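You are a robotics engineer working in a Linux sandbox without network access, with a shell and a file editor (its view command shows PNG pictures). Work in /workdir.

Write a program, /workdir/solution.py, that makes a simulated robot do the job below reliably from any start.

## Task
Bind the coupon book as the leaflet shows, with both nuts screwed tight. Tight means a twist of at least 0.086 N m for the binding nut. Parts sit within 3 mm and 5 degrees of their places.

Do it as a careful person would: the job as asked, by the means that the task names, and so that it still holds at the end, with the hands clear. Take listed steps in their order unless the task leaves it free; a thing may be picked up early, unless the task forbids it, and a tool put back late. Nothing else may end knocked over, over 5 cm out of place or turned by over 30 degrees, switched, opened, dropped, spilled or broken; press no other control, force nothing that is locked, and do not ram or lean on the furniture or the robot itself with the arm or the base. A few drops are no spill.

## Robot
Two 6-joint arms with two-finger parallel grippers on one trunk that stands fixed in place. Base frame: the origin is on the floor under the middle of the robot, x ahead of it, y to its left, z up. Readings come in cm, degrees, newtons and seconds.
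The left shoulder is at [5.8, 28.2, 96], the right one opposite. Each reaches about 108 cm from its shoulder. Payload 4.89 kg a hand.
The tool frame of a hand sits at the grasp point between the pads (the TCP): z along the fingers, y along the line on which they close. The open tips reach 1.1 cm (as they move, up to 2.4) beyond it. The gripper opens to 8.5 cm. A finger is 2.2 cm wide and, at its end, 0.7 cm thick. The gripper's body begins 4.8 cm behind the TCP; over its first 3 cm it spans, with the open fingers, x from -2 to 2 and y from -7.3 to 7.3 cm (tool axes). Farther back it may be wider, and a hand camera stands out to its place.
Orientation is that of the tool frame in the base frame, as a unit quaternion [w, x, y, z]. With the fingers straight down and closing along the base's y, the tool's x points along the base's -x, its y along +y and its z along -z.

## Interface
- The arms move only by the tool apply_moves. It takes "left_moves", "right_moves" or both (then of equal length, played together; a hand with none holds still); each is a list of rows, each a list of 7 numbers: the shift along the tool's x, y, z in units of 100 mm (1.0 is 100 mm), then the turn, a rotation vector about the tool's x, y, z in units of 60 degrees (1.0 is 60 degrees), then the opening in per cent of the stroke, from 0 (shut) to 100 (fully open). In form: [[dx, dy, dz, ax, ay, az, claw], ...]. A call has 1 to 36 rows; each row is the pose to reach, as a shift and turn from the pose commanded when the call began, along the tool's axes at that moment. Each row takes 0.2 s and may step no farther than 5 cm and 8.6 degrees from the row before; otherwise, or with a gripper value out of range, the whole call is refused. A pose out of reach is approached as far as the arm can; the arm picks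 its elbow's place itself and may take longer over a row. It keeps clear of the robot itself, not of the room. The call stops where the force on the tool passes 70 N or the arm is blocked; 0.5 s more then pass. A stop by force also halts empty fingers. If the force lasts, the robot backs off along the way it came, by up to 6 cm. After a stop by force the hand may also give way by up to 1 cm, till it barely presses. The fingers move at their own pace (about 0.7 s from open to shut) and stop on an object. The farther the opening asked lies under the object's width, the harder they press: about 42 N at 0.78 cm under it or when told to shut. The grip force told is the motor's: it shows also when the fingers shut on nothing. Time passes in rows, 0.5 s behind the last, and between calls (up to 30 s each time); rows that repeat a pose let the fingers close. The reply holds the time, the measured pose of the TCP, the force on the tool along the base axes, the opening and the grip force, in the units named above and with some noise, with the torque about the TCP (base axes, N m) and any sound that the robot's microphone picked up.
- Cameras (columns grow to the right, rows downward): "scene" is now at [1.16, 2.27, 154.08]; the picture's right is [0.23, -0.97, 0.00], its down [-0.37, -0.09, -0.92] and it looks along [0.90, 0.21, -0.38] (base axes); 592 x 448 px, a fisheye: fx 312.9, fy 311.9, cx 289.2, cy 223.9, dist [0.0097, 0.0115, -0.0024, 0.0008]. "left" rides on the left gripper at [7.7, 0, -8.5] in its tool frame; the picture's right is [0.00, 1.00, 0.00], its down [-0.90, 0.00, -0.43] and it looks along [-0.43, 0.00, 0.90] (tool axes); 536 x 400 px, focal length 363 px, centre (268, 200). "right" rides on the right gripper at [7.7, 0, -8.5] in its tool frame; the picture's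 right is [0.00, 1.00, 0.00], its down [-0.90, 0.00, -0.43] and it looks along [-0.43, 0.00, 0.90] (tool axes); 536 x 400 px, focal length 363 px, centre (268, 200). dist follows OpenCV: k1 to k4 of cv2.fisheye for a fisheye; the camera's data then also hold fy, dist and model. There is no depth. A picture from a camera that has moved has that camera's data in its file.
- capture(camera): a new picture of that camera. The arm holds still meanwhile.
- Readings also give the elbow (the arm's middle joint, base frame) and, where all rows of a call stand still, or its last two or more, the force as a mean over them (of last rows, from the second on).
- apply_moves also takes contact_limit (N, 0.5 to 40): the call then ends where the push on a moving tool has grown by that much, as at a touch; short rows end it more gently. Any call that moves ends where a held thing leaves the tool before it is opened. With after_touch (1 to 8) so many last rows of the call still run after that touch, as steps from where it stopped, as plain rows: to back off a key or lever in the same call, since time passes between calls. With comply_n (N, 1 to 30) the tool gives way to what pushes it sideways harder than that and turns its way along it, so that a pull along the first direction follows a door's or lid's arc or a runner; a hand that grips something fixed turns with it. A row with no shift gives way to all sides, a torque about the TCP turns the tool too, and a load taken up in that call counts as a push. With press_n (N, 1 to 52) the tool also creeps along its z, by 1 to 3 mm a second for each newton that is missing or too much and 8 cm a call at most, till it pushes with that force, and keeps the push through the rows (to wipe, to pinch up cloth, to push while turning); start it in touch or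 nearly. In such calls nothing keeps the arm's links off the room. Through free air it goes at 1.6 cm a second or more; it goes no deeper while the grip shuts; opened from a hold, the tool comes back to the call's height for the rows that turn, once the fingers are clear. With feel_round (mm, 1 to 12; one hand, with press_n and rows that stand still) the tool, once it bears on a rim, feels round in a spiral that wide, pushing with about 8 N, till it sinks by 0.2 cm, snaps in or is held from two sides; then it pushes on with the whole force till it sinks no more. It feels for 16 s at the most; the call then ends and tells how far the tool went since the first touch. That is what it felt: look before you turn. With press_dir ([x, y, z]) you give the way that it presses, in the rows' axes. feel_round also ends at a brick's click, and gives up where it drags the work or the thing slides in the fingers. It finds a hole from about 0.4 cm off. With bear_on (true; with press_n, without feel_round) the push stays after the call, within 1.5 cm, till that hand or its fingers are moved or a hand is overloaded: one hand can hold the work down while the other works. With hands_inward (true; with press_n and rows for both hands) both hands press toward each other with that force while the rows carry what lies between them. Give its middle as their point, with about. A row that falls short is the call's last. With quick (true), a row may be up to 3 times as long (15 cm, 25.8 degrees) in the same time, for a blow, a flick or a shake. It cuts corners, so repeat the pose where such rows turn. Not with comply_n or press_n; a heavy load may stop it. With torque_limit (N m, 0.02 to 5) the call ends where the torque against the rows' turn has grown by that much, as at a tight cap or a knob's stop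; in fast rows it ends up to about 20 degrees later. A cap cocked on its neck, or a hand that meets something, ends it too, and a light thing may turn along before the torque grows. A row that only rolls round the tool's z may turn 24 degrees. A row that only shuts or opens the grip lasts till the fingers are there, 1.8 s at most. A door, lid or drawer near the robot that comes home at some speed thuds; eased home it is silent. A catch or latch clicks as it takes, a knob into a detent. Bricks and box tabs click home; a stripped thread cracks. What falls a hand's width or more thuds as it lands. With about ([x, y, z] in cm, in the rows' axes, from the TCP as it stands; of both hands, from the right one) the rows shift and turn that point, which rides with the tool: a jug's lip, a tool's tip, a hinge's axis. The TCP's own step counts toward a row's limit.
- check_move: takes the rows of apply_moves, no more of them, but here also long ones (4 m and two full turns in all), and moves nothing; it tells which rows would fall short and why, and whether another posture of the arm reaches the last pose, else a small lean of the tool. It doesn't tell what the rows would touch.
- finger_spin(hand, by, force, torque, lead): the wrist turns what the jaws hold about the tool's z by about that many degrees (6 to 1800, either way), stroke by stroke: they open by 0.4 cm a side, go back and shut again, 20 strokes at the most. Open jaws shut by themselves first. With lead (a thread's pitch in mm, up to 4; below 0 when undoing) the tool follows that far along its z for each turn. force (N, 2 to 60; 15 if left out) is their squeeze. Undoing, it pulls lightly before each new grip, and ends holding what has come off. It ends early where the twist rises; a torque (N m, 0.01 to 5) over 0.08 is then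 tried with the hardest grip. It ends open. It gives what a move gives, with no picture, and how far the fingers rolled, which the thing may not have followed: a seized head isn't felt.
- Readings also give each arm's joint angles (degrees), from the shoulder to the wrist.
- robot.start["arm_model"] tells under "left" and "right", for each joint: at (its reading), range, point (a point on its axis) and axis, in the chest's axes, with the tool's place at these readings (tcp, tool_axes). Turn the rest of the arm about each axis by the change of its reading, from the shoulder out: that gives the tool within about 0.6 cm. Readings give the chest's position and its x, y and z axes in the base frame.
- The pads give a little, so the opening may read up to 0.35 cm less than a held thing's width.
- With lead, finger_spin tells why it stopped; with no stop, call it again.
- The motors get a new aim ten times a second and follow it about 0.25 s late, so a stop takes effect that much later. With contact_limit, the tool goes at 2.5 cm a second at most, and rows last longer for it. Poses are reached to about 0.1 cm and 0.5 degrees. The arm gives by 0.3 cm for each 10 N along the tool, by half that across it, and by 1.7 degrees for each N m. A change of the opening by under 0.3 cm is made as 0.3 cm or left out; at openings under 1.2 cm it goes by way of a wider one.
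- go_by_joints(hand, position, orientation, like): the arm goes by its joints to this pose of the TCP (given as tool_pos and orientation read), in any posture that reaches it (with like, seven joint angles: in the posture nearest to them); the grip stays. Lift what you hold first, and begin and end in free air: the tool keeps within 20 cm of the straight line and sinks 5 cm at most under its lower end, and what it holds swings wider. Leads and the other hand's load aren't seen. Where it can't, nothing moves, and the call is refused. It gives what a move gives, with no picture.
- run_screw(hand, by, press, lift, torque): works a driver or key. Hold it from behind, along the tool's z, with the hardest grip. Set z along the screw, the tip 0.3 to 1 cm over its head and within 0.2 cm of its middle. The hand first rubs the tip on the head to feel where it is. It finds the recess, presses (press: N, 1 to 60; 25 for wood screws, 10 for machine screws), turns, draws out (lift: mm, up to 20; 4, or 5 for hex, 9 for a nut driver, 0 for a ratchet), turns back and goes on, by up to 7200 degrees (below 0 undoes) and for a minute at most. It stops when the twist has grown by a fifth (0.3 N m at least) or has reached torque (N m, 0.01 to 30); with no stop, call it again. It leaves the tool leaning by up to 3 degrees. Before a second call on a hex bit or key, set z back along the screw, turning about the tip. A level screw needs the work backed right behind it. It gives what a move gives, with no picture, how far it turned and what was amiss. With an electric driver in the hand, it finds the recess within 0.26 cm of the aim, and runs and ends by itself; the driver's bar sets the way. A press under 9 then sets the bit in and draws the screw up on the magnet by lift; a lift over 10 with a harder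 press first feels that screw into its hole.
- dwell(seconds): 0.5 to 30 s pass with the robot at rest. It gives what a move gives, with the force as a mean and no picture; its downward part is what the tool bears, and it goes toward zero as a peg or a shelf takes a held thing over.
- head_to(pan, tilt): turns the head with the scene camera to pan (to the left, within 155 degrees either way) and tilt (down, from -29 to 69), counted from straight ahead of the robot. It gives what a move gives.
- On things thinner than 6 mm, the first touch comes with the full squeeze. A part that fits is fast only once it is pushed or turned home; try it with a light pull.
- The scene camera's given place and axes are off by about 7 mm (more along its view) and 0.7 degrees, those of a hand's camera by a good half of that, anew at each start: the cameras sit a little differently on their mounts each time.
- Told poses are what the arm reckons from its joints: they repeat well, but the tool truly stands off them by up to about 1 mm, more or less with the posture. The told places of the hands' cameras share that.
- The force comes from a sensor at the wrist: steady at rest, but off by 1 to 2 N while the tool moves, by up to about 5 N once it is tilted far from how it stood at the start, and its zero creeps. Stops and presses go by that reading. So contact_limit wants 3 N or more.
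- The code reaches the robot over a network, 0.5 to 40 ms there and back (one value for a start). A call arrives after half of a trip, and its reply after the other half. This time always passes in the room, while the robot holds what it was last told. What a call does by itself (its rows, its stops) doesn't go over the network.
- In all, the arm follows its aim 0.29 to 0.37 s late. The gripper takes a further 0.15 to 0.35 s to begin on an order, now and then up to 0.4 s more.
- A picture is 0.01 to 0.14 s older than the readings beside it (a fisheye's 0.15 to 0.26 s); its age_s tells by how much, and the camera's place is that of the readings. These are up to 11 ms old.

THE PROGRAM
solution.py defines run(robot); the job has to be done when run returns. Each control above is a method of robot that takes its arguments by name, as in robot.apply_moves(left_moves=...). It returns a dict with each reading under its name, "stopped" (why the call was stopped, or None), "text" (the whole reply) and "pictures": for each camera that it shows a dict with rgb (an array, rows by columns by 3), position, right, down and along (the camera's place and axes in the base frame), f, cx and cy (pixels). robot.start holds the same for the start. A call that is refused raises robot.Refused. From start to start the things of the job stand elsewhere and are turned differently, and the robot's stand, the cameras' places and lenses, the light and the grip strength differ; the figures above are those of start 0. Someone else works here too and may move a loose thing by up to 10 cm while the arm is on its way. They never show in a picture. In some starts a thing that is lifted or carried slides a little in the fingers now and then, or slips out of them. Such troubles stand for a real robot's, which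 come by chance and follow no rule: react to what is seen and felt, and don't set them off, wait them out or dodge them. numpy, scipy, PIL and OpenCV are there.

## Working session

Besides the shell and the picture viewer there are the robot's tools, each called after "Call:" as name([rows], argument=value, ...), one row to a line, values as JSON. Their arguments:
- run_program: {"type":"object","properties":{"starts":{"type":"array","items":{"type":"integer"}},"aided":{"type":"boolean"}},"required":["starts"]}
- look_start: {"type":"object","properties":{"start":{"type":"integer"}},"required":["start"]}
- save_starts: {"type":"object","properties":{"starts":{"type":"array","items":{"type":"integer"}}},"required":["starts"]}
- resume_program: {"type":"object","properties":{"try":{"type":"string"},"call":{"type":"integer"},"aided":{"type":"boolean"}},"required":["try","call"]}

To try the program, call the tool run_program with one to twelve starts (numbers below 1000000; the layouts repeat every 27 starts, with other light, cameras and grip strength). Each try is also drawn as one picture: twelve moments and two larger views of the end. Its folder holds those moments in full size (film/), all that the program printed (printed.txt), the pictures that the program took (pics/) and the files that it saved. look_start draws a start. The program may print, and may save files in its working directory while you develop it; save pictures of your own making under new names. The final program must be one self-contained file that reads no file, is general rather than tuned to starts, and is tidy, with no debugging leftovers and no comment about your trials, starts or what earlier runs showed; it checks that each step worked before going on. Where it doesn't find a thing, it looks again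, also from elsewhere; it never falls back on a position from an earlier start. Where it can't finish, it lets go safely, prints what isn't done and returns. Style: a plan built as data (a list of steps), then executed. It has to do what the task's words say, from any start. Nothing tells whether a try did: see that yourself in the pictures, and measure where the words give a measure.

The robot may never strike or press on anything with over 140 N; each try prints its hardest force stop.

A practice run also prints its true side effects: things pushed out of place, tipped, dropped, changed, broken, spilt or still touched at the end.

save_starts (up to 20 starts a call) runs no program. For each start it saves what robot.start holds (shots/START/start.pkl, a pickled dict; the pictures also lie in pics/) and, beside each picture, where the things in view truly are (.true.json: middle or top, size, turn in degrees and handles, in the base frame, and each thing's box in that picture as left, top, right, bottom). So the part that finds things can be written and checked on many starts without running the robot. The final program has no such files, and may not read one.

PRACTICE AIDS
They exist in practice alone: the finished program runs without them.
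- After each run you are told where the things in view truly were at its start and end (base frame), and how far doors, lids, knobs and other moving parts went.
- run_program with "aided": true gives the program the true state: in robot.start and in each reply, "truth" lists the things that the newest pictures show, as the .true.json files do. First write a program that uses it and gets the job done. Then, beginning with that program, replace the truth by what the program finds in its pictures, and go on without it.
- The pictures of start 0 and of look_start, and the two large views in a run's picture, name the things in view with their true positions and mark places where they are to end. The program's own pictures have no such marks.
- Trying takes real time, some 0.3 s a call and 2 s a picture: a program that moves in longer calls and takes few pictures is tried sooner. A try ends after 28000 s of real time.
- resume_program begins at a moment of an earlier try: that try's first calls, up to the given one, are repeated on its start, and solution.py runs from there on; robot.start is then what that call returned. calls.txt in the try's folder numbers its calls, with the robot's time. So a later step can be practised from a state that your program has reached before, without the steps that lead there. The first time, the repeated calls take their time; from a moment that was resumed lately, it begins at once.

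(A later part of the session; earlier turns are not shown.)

View /workdir/v/a.png

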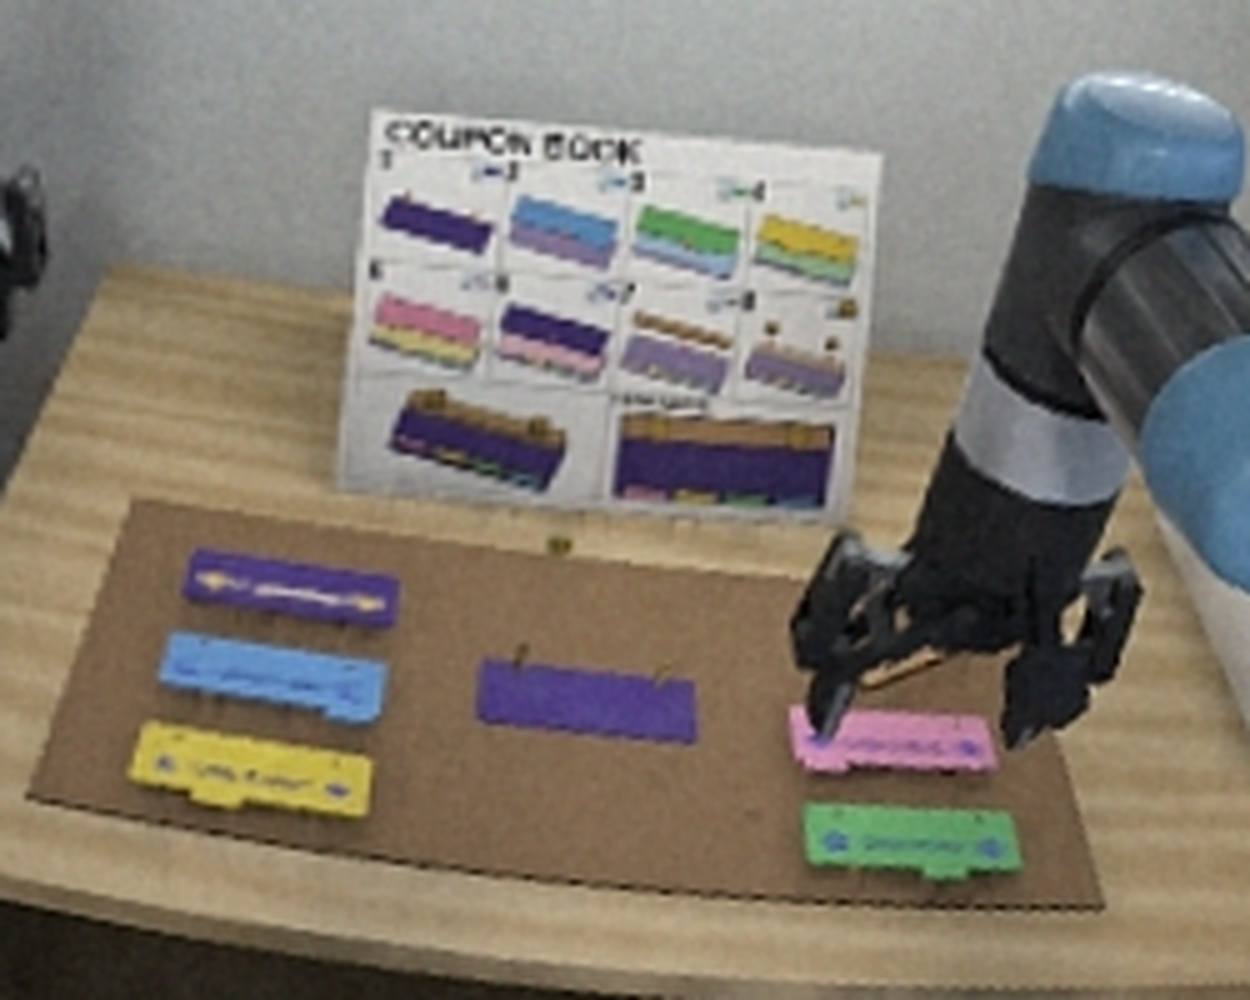

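View /workdir/v/b.png

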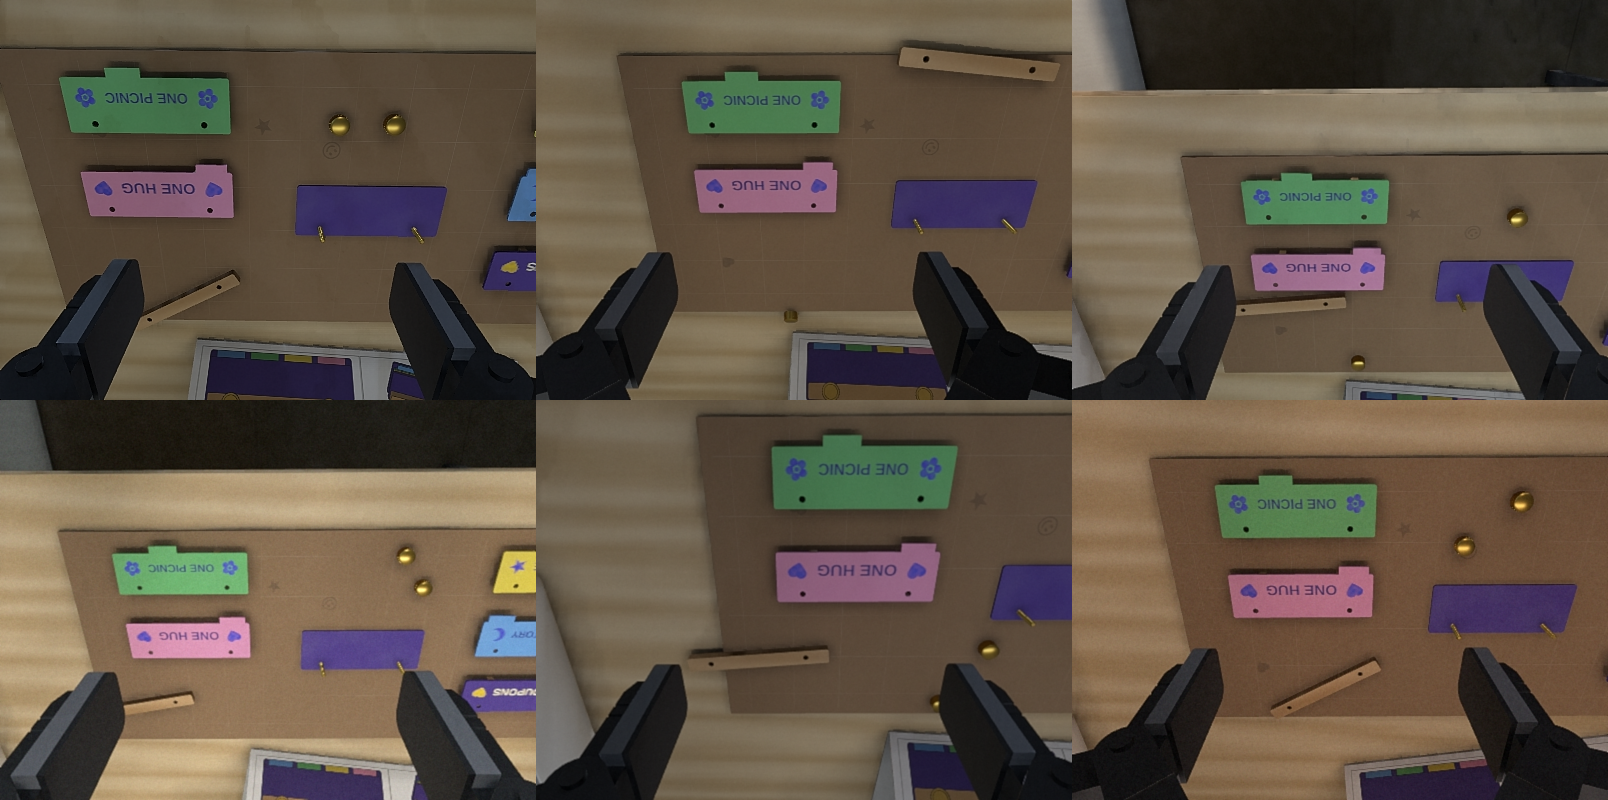

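```bash
cd /workdir; cat > lib0.py <<'E'
import numpy as np
from scipy.spatial.transform import Rotation as Rot
DOWN=np.diag([-1.,1.,-1.])
def Rz(d): return Rot.from_euler('z',d,degrees=True).as_matrix()
def Ry(d): return Rot.from_euler('y',d,degrees=True).as_matrix()
def Rx(d): return Rot.from_euler('x',d,degrees=True).as_matrix()
def q2R(q): return Rot.from_quat([q[1],q[2],q[3],q[0]]).as_matrix()
class Arm:
    def __init__(s,robot,hand):
        s.r=robot; s.h=hand; s.claw=100.; s.read(robot.start)
    def read(s,rep):
        s.rep=rep; s.p=np.array(rep[s.h+'_tool_pos'],float); s.R=q2R(rep[s.h+'_orientation'])
        s.F=np.array(rep[s.h+'_wrist_force']); s.w=rep[s.h+'_grip_width']
    def go(s,p=None,R=None,claw=None,step=3.5,astep=7.,hold=0,**kw):
        p=s.p if p is None else np.array(p,float); R=s.R if R is None else R
        if claw is not None: s.claw=claw
        d=s.R.T@(p-s.p); a=Rot.from_matrix(s.R.T@R).as_rotvec(degrees=True)
        n=max(1,int(np.ceil(max(np.linalg.norm(d)/step,np.linalg.norm(a)/astep))))
        assert n+hold<=36,n
        rows=[[*(d*k/n/10),*(a*k/n/60),s.claw] for k in list(range(1,n+1))+[n]*hold]
        rep=s.r.apply_moves(**{s.h+'_moves':[[float(x) for x in r] for r in rows]},**kw)
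        s.read(rep); return rep
    def cam_to(s,target,R,dist,**kw):
        along=R@np.array([-.4302,0,.9028]); c=np.array(target)-along*dist
        return s.go(c-R@np.array([7.7,0,-8.5]),R,**kw)
    def pic(s):
        return s.r.capture(camera=s.h)
E
cat lib0.py > solution.py; cat >> solution.py <<'E'
def run(robot):
    R=Arm(robot,'right'); L=Arm(robot,'left')
    T={t['name']:t for t in robot.start['truth']} if isinstance(robot.start['truth'],list) else robot.start['truth']
    print(type(robot.start['truth']), T)
    b=np.array([78.7,-14.8,74.6])
    rep=R.cam_to([108,-14,88],DOWN@Ry(-35),38); print(rep['text'],rep['pictures'].keys(),[k for k in rep])
    rep=R.pic(); print(rep['text'],rep['pictures'].keys(),[k for k in rep])
    R.cam_to([108,-24,92],DOWN@Ry(-35),22); R.pic()
    R.cam_to([108,-4,92],DOWN@Ry(-35),22); R.pic()
    R.cam_to([104,-24,82],DOWN@Ry(-25),22); R.pic()
    R.cam_to([104,-4,82],DOWN@Ry(-25),22); R.pic()
    R.cam_to([78.7,-14.8,75],DOWN,18); R.pic()
    R.cam_to([78.7,-14.8,78],DOWN@Ry(-35),18); R.pic()
    R.cam_to([67.4,-36.3,75],DOWN,18); R.pic()
    R.cam_to([67.4,-36.3,80],DOWN@Ry(-40),22); R.pic()
    R.cam_to([86.2,-41.3,75],DOWN,18); R.pic()
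    R.cam_to([93.1,-33.8,75],DOWN,15); R.pic()
    R.go(R.p+[0,0,8])
    R.cam_to([94.8,-12.8,75],DOWN,15); R.pic()
    R.go(R.p+[-5,0,8])
E
```

```text
(no output)
```

Call:
run_program(starts=[0], aided=true)

```text
start 0: the program ran to its end; ended at 28 s after 26 calls; force stops 0; side effects: none; picture: runs/004_start0/film.png
truly, at the start (base frame, cm): blue coupon middle [76.3, 6.7, 75.6], turned -90.0 degrees; green coupon middle [67.4, -36.3, 75.6], turned -90.0 degrees; yellow coupon middle [67.5, 6.7, 75.6], turned -90.0 degrees; pink coupon middle [76.2, -36.3, 75.6], turned -90.0 degrees; front cover middle [85.5, 6.7, 75.6], turned -90.0 degrees; binding bar middle [86.2, -41.3, 75.0], turned -61.0 degrees; binding nut middle [94.8, -12.8, 75.0], turned -93.0 degrees; binding nut middle [93.1, -33.8, 75.2], turned 122.0 degrees; back cover middle [78.7, -14.8, 76.0], turned -90.0 degrees; brown work board middle [78.7, -14.8, 74.7], turned -90.0 degrees
truly, at the end (base frame, cm): blue coupon middle [76.3, 6.7, 75.6], turned -90.0 degrees; green coupon middle [67.4, -36.3, 75.6], turned -90.0 degrees; yellow coupon middle [67.5, 6.7, 75.6], turned -90.0 degrees; pink coupon middle [76.2, -36.3, 75.6], turned -90.0 degrees; front cover middle [85.5, 6.7, 75.6], turned -90.0 degrees; binding bar middle [86.2, -41.3, 75.0], turned -61.0 degrees; binding nut middle [94.8, -12.8, 75.0], turned -93.0 degrees; binding nut middle [93.1, -33.8, 75.2], turned 122.0 degrees; back cover middle [78.7, -14.8, 76.0], turned -90.0 degrees; brown work board middle [78.7, -14.8, 74.7], turned -90.0 degrees; coupon book leaflet middle [109.8, -15.3, 87.3], turned -86.0 degrees
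re': [67.4, -36.3, 75.6], 'size': [14.8, 5.7, 0.2], 'yaw': -90.0, 'tilt': 0, 'foot_top_z': [75.5, 75.7]}, 'yellow coupon': {'name': 'yellow coupon', 'centre': [67.5, 6.7, 75.6], 'size': [14.8, 5.7, 0.2], 'yaw': -90.0, 'tilt': 0, 'foot_top_z': [75.5, 75.7]}, 'pink coupon': {'name': 'pink coupon', 'centre': [76.2, -36.3, 75.6], 'size': [14.8, 5.7, 0.2], 'yaw': -90.0, 'tilt': 0, 'foot_top_z': [75.5, 75.7]}, 'front cover': {'name': 'front cover', 'centre': [85.5, 6.7, 75.6], 'size': [15.2, 5.1, 0.3], 'yaw': -90.0, 'tilt': 0, 'foot_top_z': [75.5, 75.8]}, 'binding bar': {'name': 'binding bar', 'centre': [86.2, -41.3, 75.0], 'size': [14.8, 1.6, 0.9], 'yaw': -61.0, 'tilt': 0, 'foot_top_z': [74.6, 75.5]}, 'binding nut': {'name': 'binding nut', 'centre': [93.1, -33.8, 75.2], 'size': [1.9, 1.9, 1.2], 'yaw': 122.0, 'tilt': 0, 'foot_top_z': [74.6, 75.8]}, 'back cover': {'name': 'back cover', 'centre': [78.7, -14.8, 76.0], 'size': [15.2, 5.8, 2.8], 'yaw': -90.0, 'tilt': 0, 'foot_top_z': [74.6, 77.4]}, 'brown work board': {'name': 'brown work board', 'centre': [78.7, -14.8, 74.7], 'size': [70.0, 31.0, 1.5], 'yaw': -90.0, 'tilt': 0, 'foot_top_z': [74.0, 75.5]}}
time: 2.9
left_tool_pos: [67.87, 27.58, 107.01]
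left_orientation: [0.0, 0.001, 1.0, 0.0]
left_wrist_force: [0.6, -0.4, 0.1]
left_moment: [0.07, 0.09, -0.01]
left_grip_width: 8.53
left_grasp_force: 0.1
left_joint angles: [1.0, 18.1, 0.0, 79.5, 97.6, 90.0, 0.9]
left_elbow: [19.2, 41.12, 136.41]
right_tool_pos: [86.08, -14.0, 104.15]
right_orientation: [0.3, 0.001, 0.954, -0.002]
right_wrist_force: [-0.9, -0.3, -0.4]
right_moment: [0.02, -0.17, 0.04]
right_grip_width: 8.53
right_grasp_force: 0.0
right_joint angles: [12.3, 36.2, 0.0, 71.5, 141.9, 97.2, 10.2]
right_elbow: [30.4, -36.0, 130.3]
right joints allow a turn about the tool's z of: [160.0, -180.0]
chest position: [0.02, 0.0, 96.01]
chest axes: [[1.0, 0.0001, 0.0], [-0.0001, 1.0, 0.0], [0.0, 0.0, 1.0]]
head pan, tilt: [13.1, 22.4] dict_keys([]) ['stopped', 'text', 'time', 'left_tool_pos', 'left_orientation', 'left_wrist_force', 'left_moment', 'left_grip_width', 'left_grasp_force', 'left_joint angles', 'left_elbow', 'right_tool_pos', 'right_orientation', 'right_wrist_force', 'right_moment', 'right_grip_width', 'right_grasp_force', 'right_joint angles', 'right_elbow', "right joints allow a turn about the tool's z of", 'chest position', 'chest axes', 'head pan, tilt', 'truth', 'pictures']
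taken dict_keys(['right']) ['stopped', 'text', 'taken', 'truth', 'pictures']
```

```bash
cd /workdir; ls runs/004_start0 runs/004_start0/pics; cat runs/004_start0/calls.txt | head; cat > mont.py <<'E'
import sys,glob
from PIL import Image,ImageDraw
def mont(files,out,cols=3,scale=1,rot=False):
    ims=[Image.open(f).convert('RGB') for f in files]
    if rot: ims=[m.rotate(180) for m in ims]
    w=int(max(m.width for m in ims)*scale);h=int(max(m.height for m in ims)*scale)
    W=Image.new('RGB',(w*cols,h*((len(ims)+cols-1)//cols)))
    for i,m in enumerate(ims):
        m=m.resize((int(m.width*scale),int(m.height*scale)),Image.LANCZOS)
        ImageDraw.Draw(m).text((3,3),files[i].split('/')[-1],fill=(255,255,0))
        W.paste(m,(w*(i%cols),h*(i//cols)))
    W.save(out)
if __name__=='__main__':
    a=sys.argv
    mont(a[5:],a[1],int(a[2]),float(a[3]),a[4]=='r')
E
f=($(ls runs/004_start0/pics/*right.png)); echo ${f[@]}; python3 mont.py v/a.png 2 1.5 r ${f[@]:1:4};  python3 mont.py v/b.png 3 1 r ${f[@]:5:9}
```

```text
runs/004_start0:
calls.txt
film
film.png
pics
printed.txt
solution.py

runs/004_start0/pics:
000_left.json
000_left.png
000_right.json
000_right.png
000_scene.json
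000_scene.png
002_right.json
002_right.png
004_right.json
004_right.png
007_right.json
007_right.png
009_right.json
009_right.png
011_right.json
011_right.png
014_right.json
014_right.png
016_right.json
016_right.png
018_right.json
018_right.png
021_right.json
021_right.png
023_right.json
023_right.png
025_right.json
025_right.png
029_right.json
029_right.png
1 2.9 s apply_moves
2 3.0 s capture
3 4.8 s apply_moves
4 4.9 s capture
5 6.9 s apply_moves
6 6.9 s capture
7 9.2 s apply_moves
8 9.2 s capture
9 11.1 s apply_moves
10 11.1 s capture
runs/004_start0/pics/000_right.png runs/004_start0/pics/002_right.png runs/004_start0/pics/004_right.png runs/004_start0/pics/007_right.png runs/004_start0/pics/009_right.png runs/004_start0/pics/011_right.png runs/004_start0/pics/014_right.png runs/004_start0/pics/016_right.png runs/004_start0/pics/018_right.png runs/004_start0/pics/021_right.png runs/004_start0/pics/023_right.png runs/004_start0/pics/025_right.png runs/004_start0/pics/029_right.png
```

View /workdir/v/a.png

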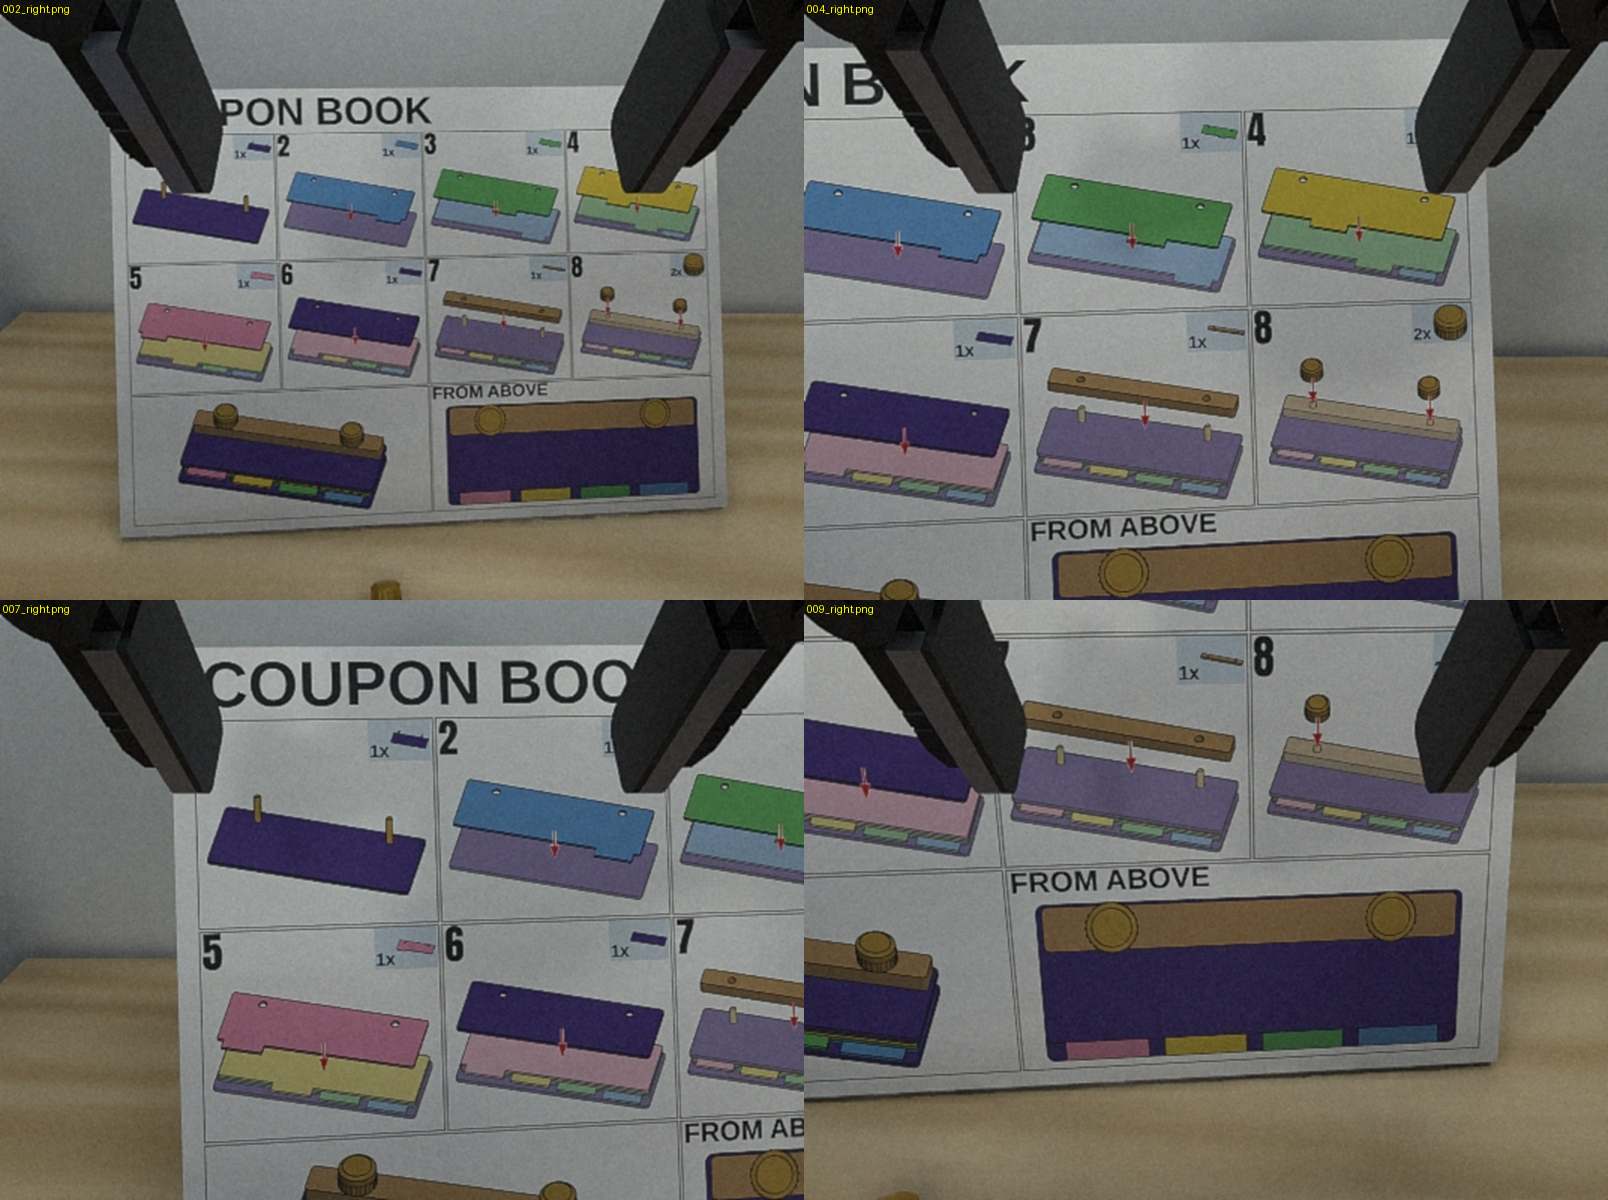

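View /workdir/v/b.png

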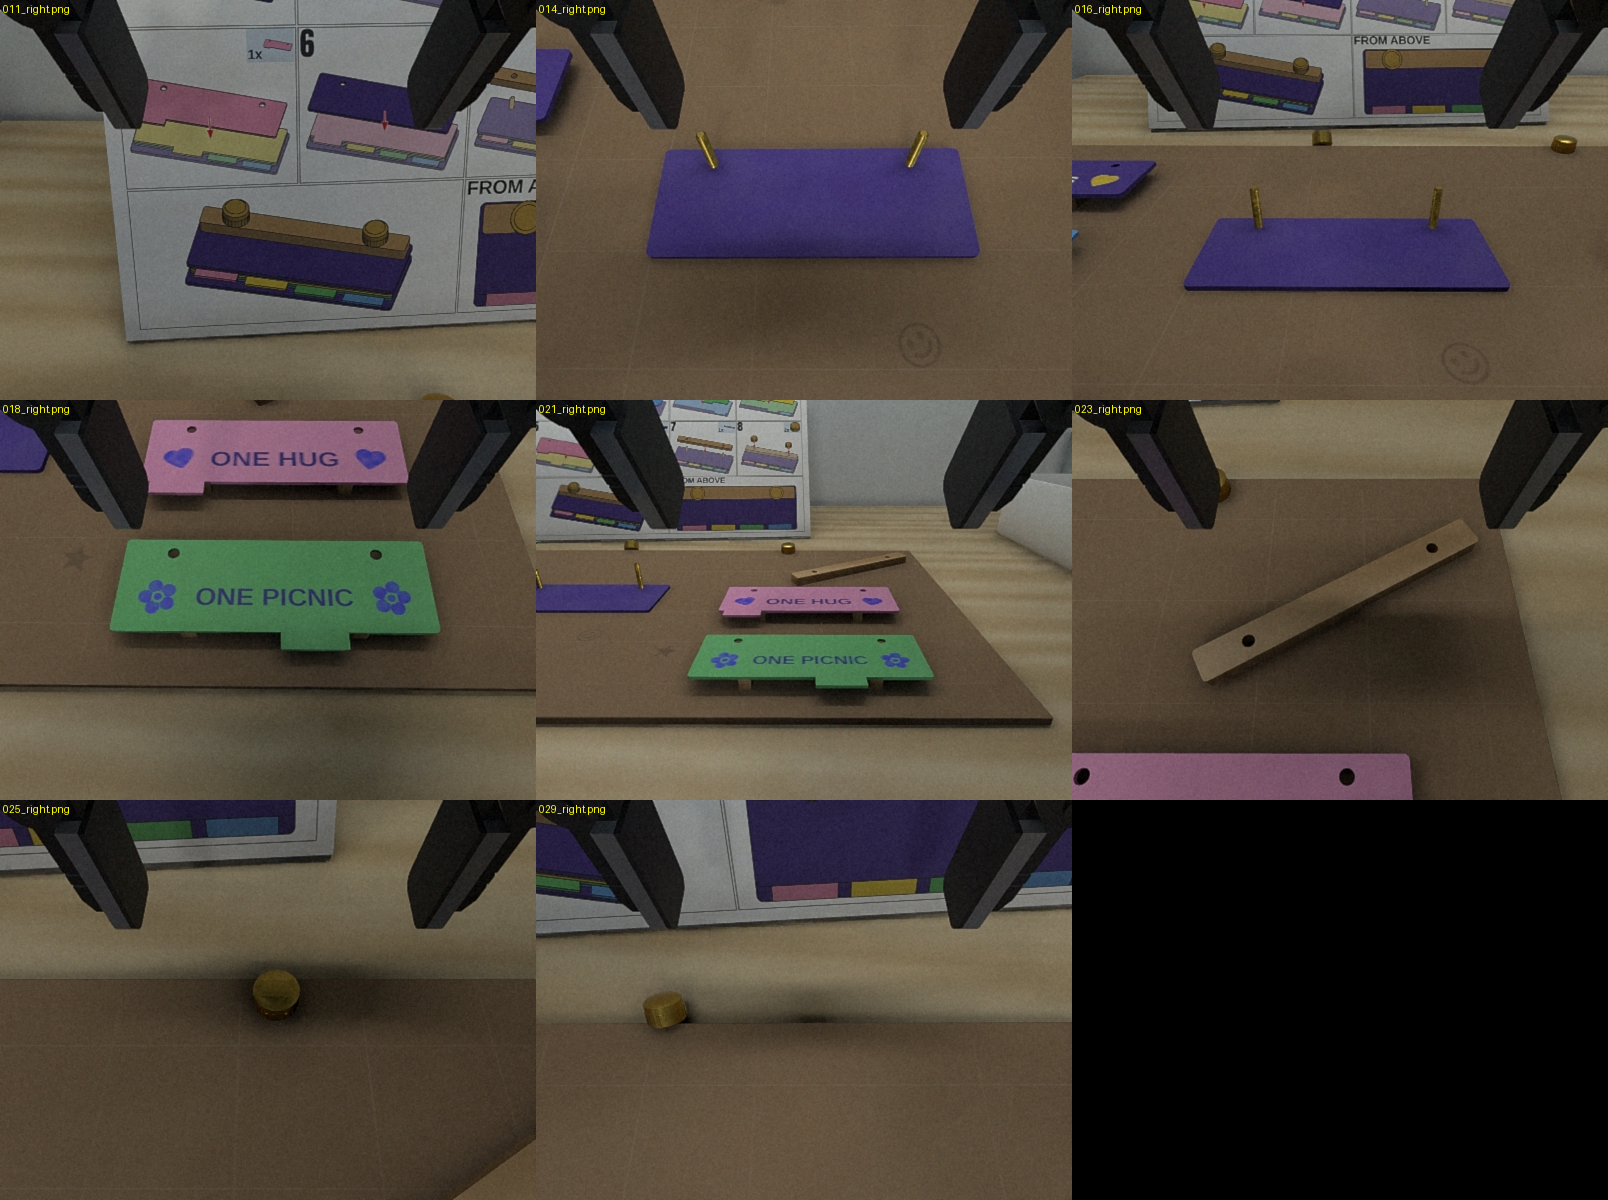

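```bash
cd /workdir; for i in 014 018 025 029; do cat runs/004_start0/pics/${i}_right.json; echo; done; cat runs/004_start0/calls.txt | tail -8
cat > cam.py <<'E'
import numpy as np,cv2
def project(c,P):
    P=np.atleast_2d(P)-np.array(c['position'])
    X=P@np.array([c['right'],c['down'],c['along']]).T
    a=X[:,:2]/X[:,2:]
    if c.get('model')=='fisheye':
        r=np.linalg.norm(X[:,:2],axis=1); th=np.arctan2(r,X[:,2]); k=c['dist']
        td=th*(1+k[0]*th**2+k[1]*th**4+k[2]*th**6+k[3]*th**8)
        a=X[:,:2]*(td/np.maximum(r,1e-9))[:,None]
    return a*[c['f'],c.get('fy',c['f'])]+[c['cx'],c['cy']]
E
python3 - <<'E'
import pickle,json,numpy as np,cv2
from cam import *
tiles=[]
for s in range(27):
    st=pickle.load(open(f'shots/{s}/start.pkl','rb'))
    T={t['name']:t for c in ['scene','left','right'] for t in json.load(open(f'shots/{s}/pics/000_{c}.true.json'))['things']}
    b=np.array(T['blue coupon']['centre'])+[2.4,-21.5,0]
    c=st['pictures']['scene']
    u,v=np.meshgrid(np.linspace(28,-28,320),np.linspace(32,-4,200))
    P=np.stack([b[0]+22+v*0.55,b[1]+u,74+v*.83],-1).reshape(-1,3)
    p=project(c,P).reshape(200,320,2).astype(np.float32)
    tiles.append(cv2.remap(c['rgb'],p[...,0],p[...,1],cv2.INTER_CUBIC))
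tiles+= [tiles[0]*0]*3
cv2.imwrite('v/a.png',np.vstack([np.hstack(tiles[i*5:i*5+5]) for i in range(6)])[...,::-1])
E
```

```text
{"position": [70.94, -14.88, 91.03], "right": [-0.0003, 1.0, 0.0071], "down": [0.9006, -0.0028, 0.4347], "along": [0.4347, 0.0066, -0.9006], "f": 363.3, "cx": 268.0, "cy": 200.0, "age_s": 0.019}
{"position": [59.63, -36.35, 91.12], "right": [-0.0076, 1.0, -0.0034], "down": [0.9006, 0.0084, 0.4344], "along": [0.4344, 0.0003, -0.9007], "f": 363.3, "cx": 268.0, "cy": 200.0, "age_s": 0.04}
{"position": [86.65, -33.76, 88.48], "right": [0.0009, 1.0, -0.0021], "down": [0.9021, 0.0001, 0.4315], "along": [0.4315, -0.0022, -0.9021], "f": 363.3, "cx": 268.0, "cy": 200.0, "age_s": 0.029}
{"position": [87.59, -19.86, 91.08], "right": [0.0006, 1.0, 0.0048], "down": [0.9017, -0.0027, 0.4324], "along": [0.4324, 0.0041, -0.9017], "f": 363.3, "cx": 268.0, "cy": 200.0, "age_s": 0.023}
19 21.8 s apply_moves
20 21.8 s capture
21 23.5 s apply_moves
22 23.5 s capture
23 24.8 s apply_moves
24 26.6 s apply_moves
25 26.7 s capture
26 28.0 s apply_moves
```

View /workdir/v/a.png

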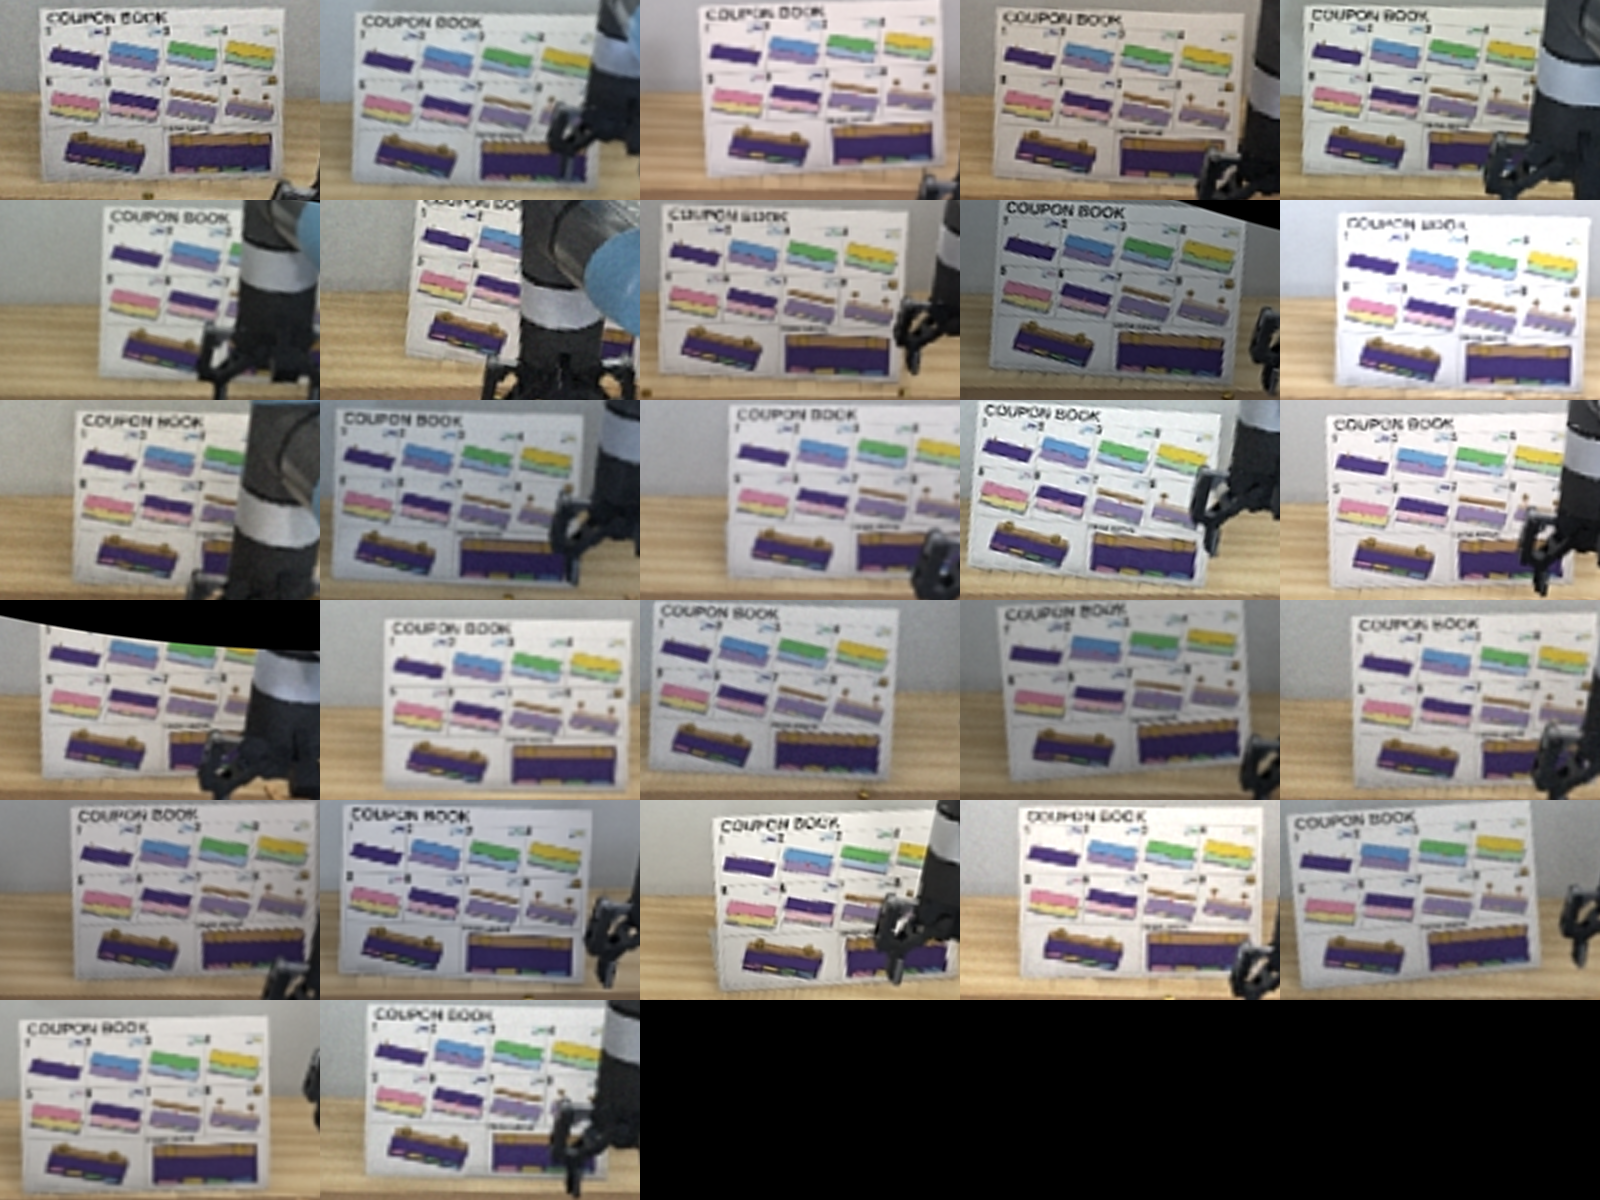

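```bash
cd /workdir; cat > kin.py <<'E'
import numpy as np,pickle
from scipy.spatial.transform import Rotation as Rot
from lib0 import *
st=pickle.load(open('shots/0/start.pkl','rb'))
def fk(m,q):
    T=np.eye(4)
    for i in range(7):
        a=np.array(m['axis'][i]); 
        if not a.any(): continue
        a=a/np.linalg.norm(a)
        R=Rot.from_rotvec(a*np.radians(q[i]-m['at'][i])).as_matrix(); p=np.array(m['point'][i])
        A=np.eye(4);A[:3,:3]=R;A[:3,3]=p-R@p; T=T@A
    return T[:3,:3]@m['tcp']+T[:3,3]+[0,0,96],T[:3,:3]@np.array(m['tool_axes']).T
def stretch(hand,p,R):
    s=1 if hand=='left' else -1
    z=R[:,2]; w=np.array(p)-24.2*z-[6,42*s,96]
    r=np.hypot(w[0],w[1]); az=np.arctan2(w[1],w[0])+s*np.arcsin(13.3/r)
    n=np.array([-np.sin(az),np.cos(az),0]); d=np.cross(z,n); d/=np.linalg.norm(d)
    e=w-10*d; e-=n*(e@n)
    return np.linalg.norm(e)
if __name__=='__main__':
    for h in ['left','right']:
        m=st['arm_model'][h]
        for k in range(3):
            q=np.array(m['at'])+np.random.uniform(-25,25,7)*[1,1,0,1,1,1,1]
            p,R=fk(m,q); print(h,stretch(h,p,R),np.sqrt(42.5**2+39.2**2+2*42.5*39.2*np.cos(np.radians(q[3]))))
    for name,p in [('front',[95.5,6.7,76.2]),('front',[95.5,21.7,76.2]),('book',[88.9,0.2,79]),('book',[88.9,-14.8,79]),('book',[83.9,-19.8,79]),('book',[78.9,-19.8,79])]:
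        for off in [0,2,3]:
            print(name,p,off,[[round(stretch('left',np.add(p,[0,off,0]),Ry(-ty)@Rx(-t)@Rz(90)@DOWN),1) for t in [0,15,25,35]] for ty in (0,5)])
E
python3 kin.py | sed 's/np.float64//g'
```

```text
left 59.67539547725613 59.659808864444685
left 68.81433405955316 68.79991654554115
left 72.00074885801206 71.99093193988642
right 34.197774686864676 34.16587012552046
right 61.07126026724044 61.06025127238053
right 58.9951810299053 58.978805930056986
front [95.5, 6.7, 76.2] 0 [[(85.4), (83.2), (82.0), (81.1)], [(83.4), (81.3), (80.2), (79.5)]]
front [95.5, 6.7, 76.2] 2 [[(84.7), (82.6), (81.5), (80.6)], [(82.7), (80.7), (79.7), (79.0)]]
front [95.5, 6.7, 76.2] 3 [[(84.3), (82.3), (81.2), (80.4)], [(82.3), (80.4), (79.4), (78.8)]]
front [95.5, 21.7, 76.2] 0 [[(80.9), (79.7), (79.1), (78.8)], [(78.8), (77.7), (77.2), (77.0)]]
front [95.5, 21.7, 76.2] 2 [[(80.5), (79.4), (78.9), (78.6)], [(78.4), (77.4), (77.0), (76.9)]]
front [95.5, 21.7, 76.2] 3 [[(80.3), (79.3), (78.8), (78.6)], [(78.2), (77.2), (76.9), (76.8)]]
book [88.9, 0.2, 79] 0 [[(82.2), (79.4), (77.9), (76.5)], [(80.3), (77.6), (76.1), (75.0)]]
book [88.9, 0.2, 79] 2 [[(81.3), (78.7), (77.2), (75.9)], [(79.4), (76.8), (75.4), (74.4)]]
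book [88.9, 0.2, 79] 3 [[(80.9), (78.3), (76.8), (75.6)], [(78.9), (76.4), (75.1), (74.0)]]
book [88.9, -14.8, 79] 0 [[(89.9), (86.4), (84.4), (82.7)], [(88.1), (84.7), (82.8), (81.3)]]
book [88.9, -14.8, 79] 2 [[(88.8), (85.4), (83.4), (81.7)], [(87.0), (83.7), (81.8), (80.4)]]
book [88.9, -14.8, 79] 3 [[(88.2), (84.9), (82.9), (81.3)], [(86.4), (83.1), (81.3), (79.9)]]
book [83.9, -19.8, 79] 0 [[(88.8), (85.0), (82.7), (80.8)], [(87.1), (83.4), (81.3), (79.6)]]
book [83.9, -19.8, 79] 2 [[(87.6), (83.8), (81.6), (79.8)], [(85.9), (82.2), (80.1), (78.5)]]
book [83.9, -19.8, 79] 3 [[(87.0), (83.2), (81.1), (79.2)], [(85.3), (81.6), (79.6), (78.0)]]
book [78.9, -19.8, 79] 0 [[(84.9), (80.9), (78.6), (76.6)], [(83.3), (79.4), (77.2), (75.4)]]
book [78.9, -19.8, 79] 2 [[(83.7), (79.7), (77.4), (75.5)], [(82.0), (78.1), (76.0), (74.3)]]
book [78.9, -19.8, 79] 3 [[(83.0), (79.1), (76.8), (74.9)], [(81.3), (77.5), (75.4), (73.7)]]
```

```bash
cd /workdir; cat lib0.py > solution.py; cat >> solution.py <<'E'
def fine(A,p,R,n=2,**kw):
    A.go(p,R,**kw)
    for i in range(n):
        print('   err',np.round(A.p-p,3),np.round(Rot.from_matrix(A.R@R.T).as_rotvec(degrees=True),2))
        A.go(p,R)
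    print('   err',np.round(A.p-p,3),np.round(Rot.from_matrix(A.R@R.T).as_rotvec(degrees=True),2))
def show(A,tag,*names):
    print(tag,A.rep['time'],A.rep['stopped'],A.p,'F',A.F,'M',A.rep[A.h+'_moment'],'w',A.w,A.rep[A.h+'_grasp_force'],[ (t['centre'],t['yaw'],t['tilt']) for t in A.rep.get('truth',[]) if t['name'] in names])
def run(robot):
    A=Arm(robot,'right')
    for yaw,tilt in [(0,0),(90,0),(-90,0),(90,25),(45,0),(-45,0)]:
        R=Rx(tilt)@Rz(yaw)@DOWN
        A.cam_to([78.7,-19.8,75],R,19); A.pic()
    for yaw,tilt in [(-90,0),(0,0),(90,0),(90,25)]:
        R=Rx(tilt)@Rz(yaw)@DOWN
        A.cam_to([67.4,-41.3,75.6],R,19); A.pic()
    A.go([72,-28,82],DOWN)
    for claw in [100,75,55,22,0]:
        fine(A,[72,-28,78],DOWN,claw=claw,hold=4,n=1)
        A.pic()
        A.go([72,-28,75],contact_limit=4,step=.15); show(A,'touch %d'%claw)
        A.read(robot.dwell(seconds=.5)); show(A,'   dwell')
        A.go([72,-28,78])
    A.go([74.5,-19.8,80]); A.go([74.5,-19.8,77.15])
    A.go([76,-19.8,77.15],contact_limit=5,step=.1); show(A,'push')
    A.go([74.5,-19.8,77.2]); A.go([74.5,-19.8,84],claw=80); rep=A.pic(); print(rep['truth'])
    R=Rz(-90)@DOWN
    A.go([67.4,-43.1,84],R)
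    fine(A,[67.4,-43.1,77.2],R); A.pic()
    for c in [72,69,66,63,60,55]:
        A.go(claw=c,hold=3); show(A,'close %d'%c); print(A.rep['text'][-200:])
    A.pic()
    A.go(A.p+[0,0,5]); rep=A.pic(); print(rep['truth'])
    A.go(A.p-[0,0,4.95]); A.go(claw=80,hold=3); A.go(A.p+[0,0,8]);A.pic()
E
```

```text
(no output)
```

Call:
run_program(starts=[1], aided=true)

```text
start 1: the program ran to its end; ended at 103 s after 75 calls; force stops 0; side effects: none; picture: runs/005_start1/film.png
truly, at the start (base frame, cm): blue coupon middle [76.3, 1.7, 75.6], turned -90.0 degrees; green coupon middle [67.4, -41.3, 75.6], turned -90.0 degrees; yellow coupon middle [67.5, 1.7, 75.6], turned -90.0 degrees; pink coupon middle [76.2, -41.3, 75.6], turned -90.0 degrees; front cover middle [85.5, 1.7, 75.6], turned -90.0 degrees; binding bar middle [90.8, -40.2, 75.0], turned 120.0 degrees; binding nut middle [69.4, -18.7, 75.2], turned 80.0 degrees; binding nut middle [69.5, -23.8, 75.2], turned -21.0 degrees; back cover middle [78.7, -19.8, 76.0], turned -90.0 degrees; brown work board middle [78.7, -19.8, 74.7], turned -90.0 degrees; coupon book leaflet middle [108.6, -19.1, 87.3], turned -94.0 degrees
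truly, at the end (base frame, cm): blue coupon middle [76.3, 1.7, 75.6], turned -90.0 degrees; green coupon middle [67.5, -41.3, 75.6], turned -90.0 degrees; yellow coupon middle [67.5, 1.7, 75.6], turned -90.0 degrees; pink coupon middle [76.2, -41.3, 75.6], turned -90.0 degrees; front cover middle [85.5, 1.7, 75.6], turned -90.0 degrees; binding bar middle [90.8, -40.2, 75.0], turned 120.0 degrees; brown work board middle [78.7, -19.8, 74.7], turned -90.0 degrees; back cover middle [80.0, -19.8, 76.0], turned -90.0 degrees
 5.84 0.1 []
1.0]
right joints allow a turn about the tool's z of: [90.0, -250.0]
chest position: [-0.01, -0.02, 96.02]
chest axes: [[1.0, 0.0, 0.0], [0.0, 1.0, 0.0], [0.0, 0.0, 1.0]]
head pan, tilt: [-35.7, 37.1]
close 66 93.0 None [ 67.39 -43.    77.2 ] F [-0.5  0.2  0.6] M [-0.01, -0.08, -0.01] w 5.68 3.9 []
1.0]
right joints allow a turn about the tool's z of: [90.0, -250.0]
chest position: [-0.01, -0.02, 96.02]
chest axes: [[1.0, 0.0, 0.0], [0.0, 1.0, 0.0], [0.0, 0.0, 1.0]]
head pan, tilt: [-35.7, 37.1]
close 63 94.6 None [ 67.39 -43.    77.21] F [-0.4  0.3  0.6] M [-0.04, -0.06, -0.01] w 5.68 20.3 []
1.0]
right joints allow a turn about the tool's z of: [90.0, -250.0]
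chest position: [-0.01, -0.02, 96.02]
chest axes: [[1.0, 0.0, 0.0], [0.0, 1.0, 0.0], [0.0, 0.0, 1.0]]
head pan, tilt: [-35.7, 37.1]
close 60 96.1 None [ 67.39 -43.    77.21] F [-0.4  0.2  0.5] M [-0.03, -0.05, -0.01] w 5.68 25.7 []
1.0]
right joints allow a turn about the tool's z of: [90.0, -250.0]
chest position: [-0.01, -0.02, 96.02]
chest axes: [[1.0, 0.0, 0.0], [0.0, 1.0, 0.0], [0.0, 0.0, 1.0]]
head pan, tilt: [-35.7, 37.1]
close 55 97.5 None [ 67.39 -43.    77.22] F [-0.4  0.2  0.2] M [-0.04, -0.06, -0.01] w 5.68 42.9 []
1.0]
right joints allow a turn about the tool's z of: [90.0, -250.0]
chest position: [-0.01, -0.02, 96.02]
chest axes: [[1.0, 0.0, 0.0], [0.0, 1.0, 0.0], [0.0, 0.0, 1.0]]
head pan, tilt: [-35.7, 37.1]
[{'name': 'blue coupon', 'centre': [76.3, 1.7, 75.6], 'size': [14.8, 5.7, 0.2], 'yaw': -90.0, 'tilt': 0, 'foot_top_z': [75.5, 75.7]}, {'name': 'green coupon', 'centre': [67.5, -41.3, 80.7], 'size': [14.8, 5.7, 0.2], 'yaw': -90.0, 'tilt': 1, 'foot_top_z': [80.5, 80.8]}, {'name': 'yellow coupon', 'centre': [67.5, 1.7, 75.6], 'size': [14.8, 5.7, 0.2], 'yaw': -90.0, 'tilt': 0, 'foot_top_z': [75.5, 75.7]}, {'name': 'pink coupon', 'centre': [76.2, -41.3, 75.6], 'size': [14.8, 5.7, 0.2], 'yaw': -90.0, 'tilt': 0, 'foot_top_z': [75.5, 75.7]}, {'name': 'front cover', 'centre': [85.5, 1.7, 75.6], 'size': [15.2, 5.1, 0.3], 'yaw': -90.0, 'tilt': 0, 'foot_top_z': [75.5, 75.8]}, {'name': 'binding bar', 'centre': [90.8, -40.2, 75.0], 'size': [14.8, 1.6, 0.9], 'yaw': 120.0, 'tilt': 0, 'foot_top_z': [74.6, 75.5]}, {'name': 'brown work board', 'centre': [78.7, -19.8, 74.7], 'size': [70.0, 31.0, 1.5], 'yaw': -90.0, 'tilt': 0, 'foot_top_z': [74.0, 75.5]}, {'name': 'back cover', 'centre': [80.0, -19.8, 76.0], 'size': [15.2, 5.8, 2.8], 'yaw': -90.0, 'tilt': 0, 'foot_top_z':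 [74.6, 77.4]}]
```

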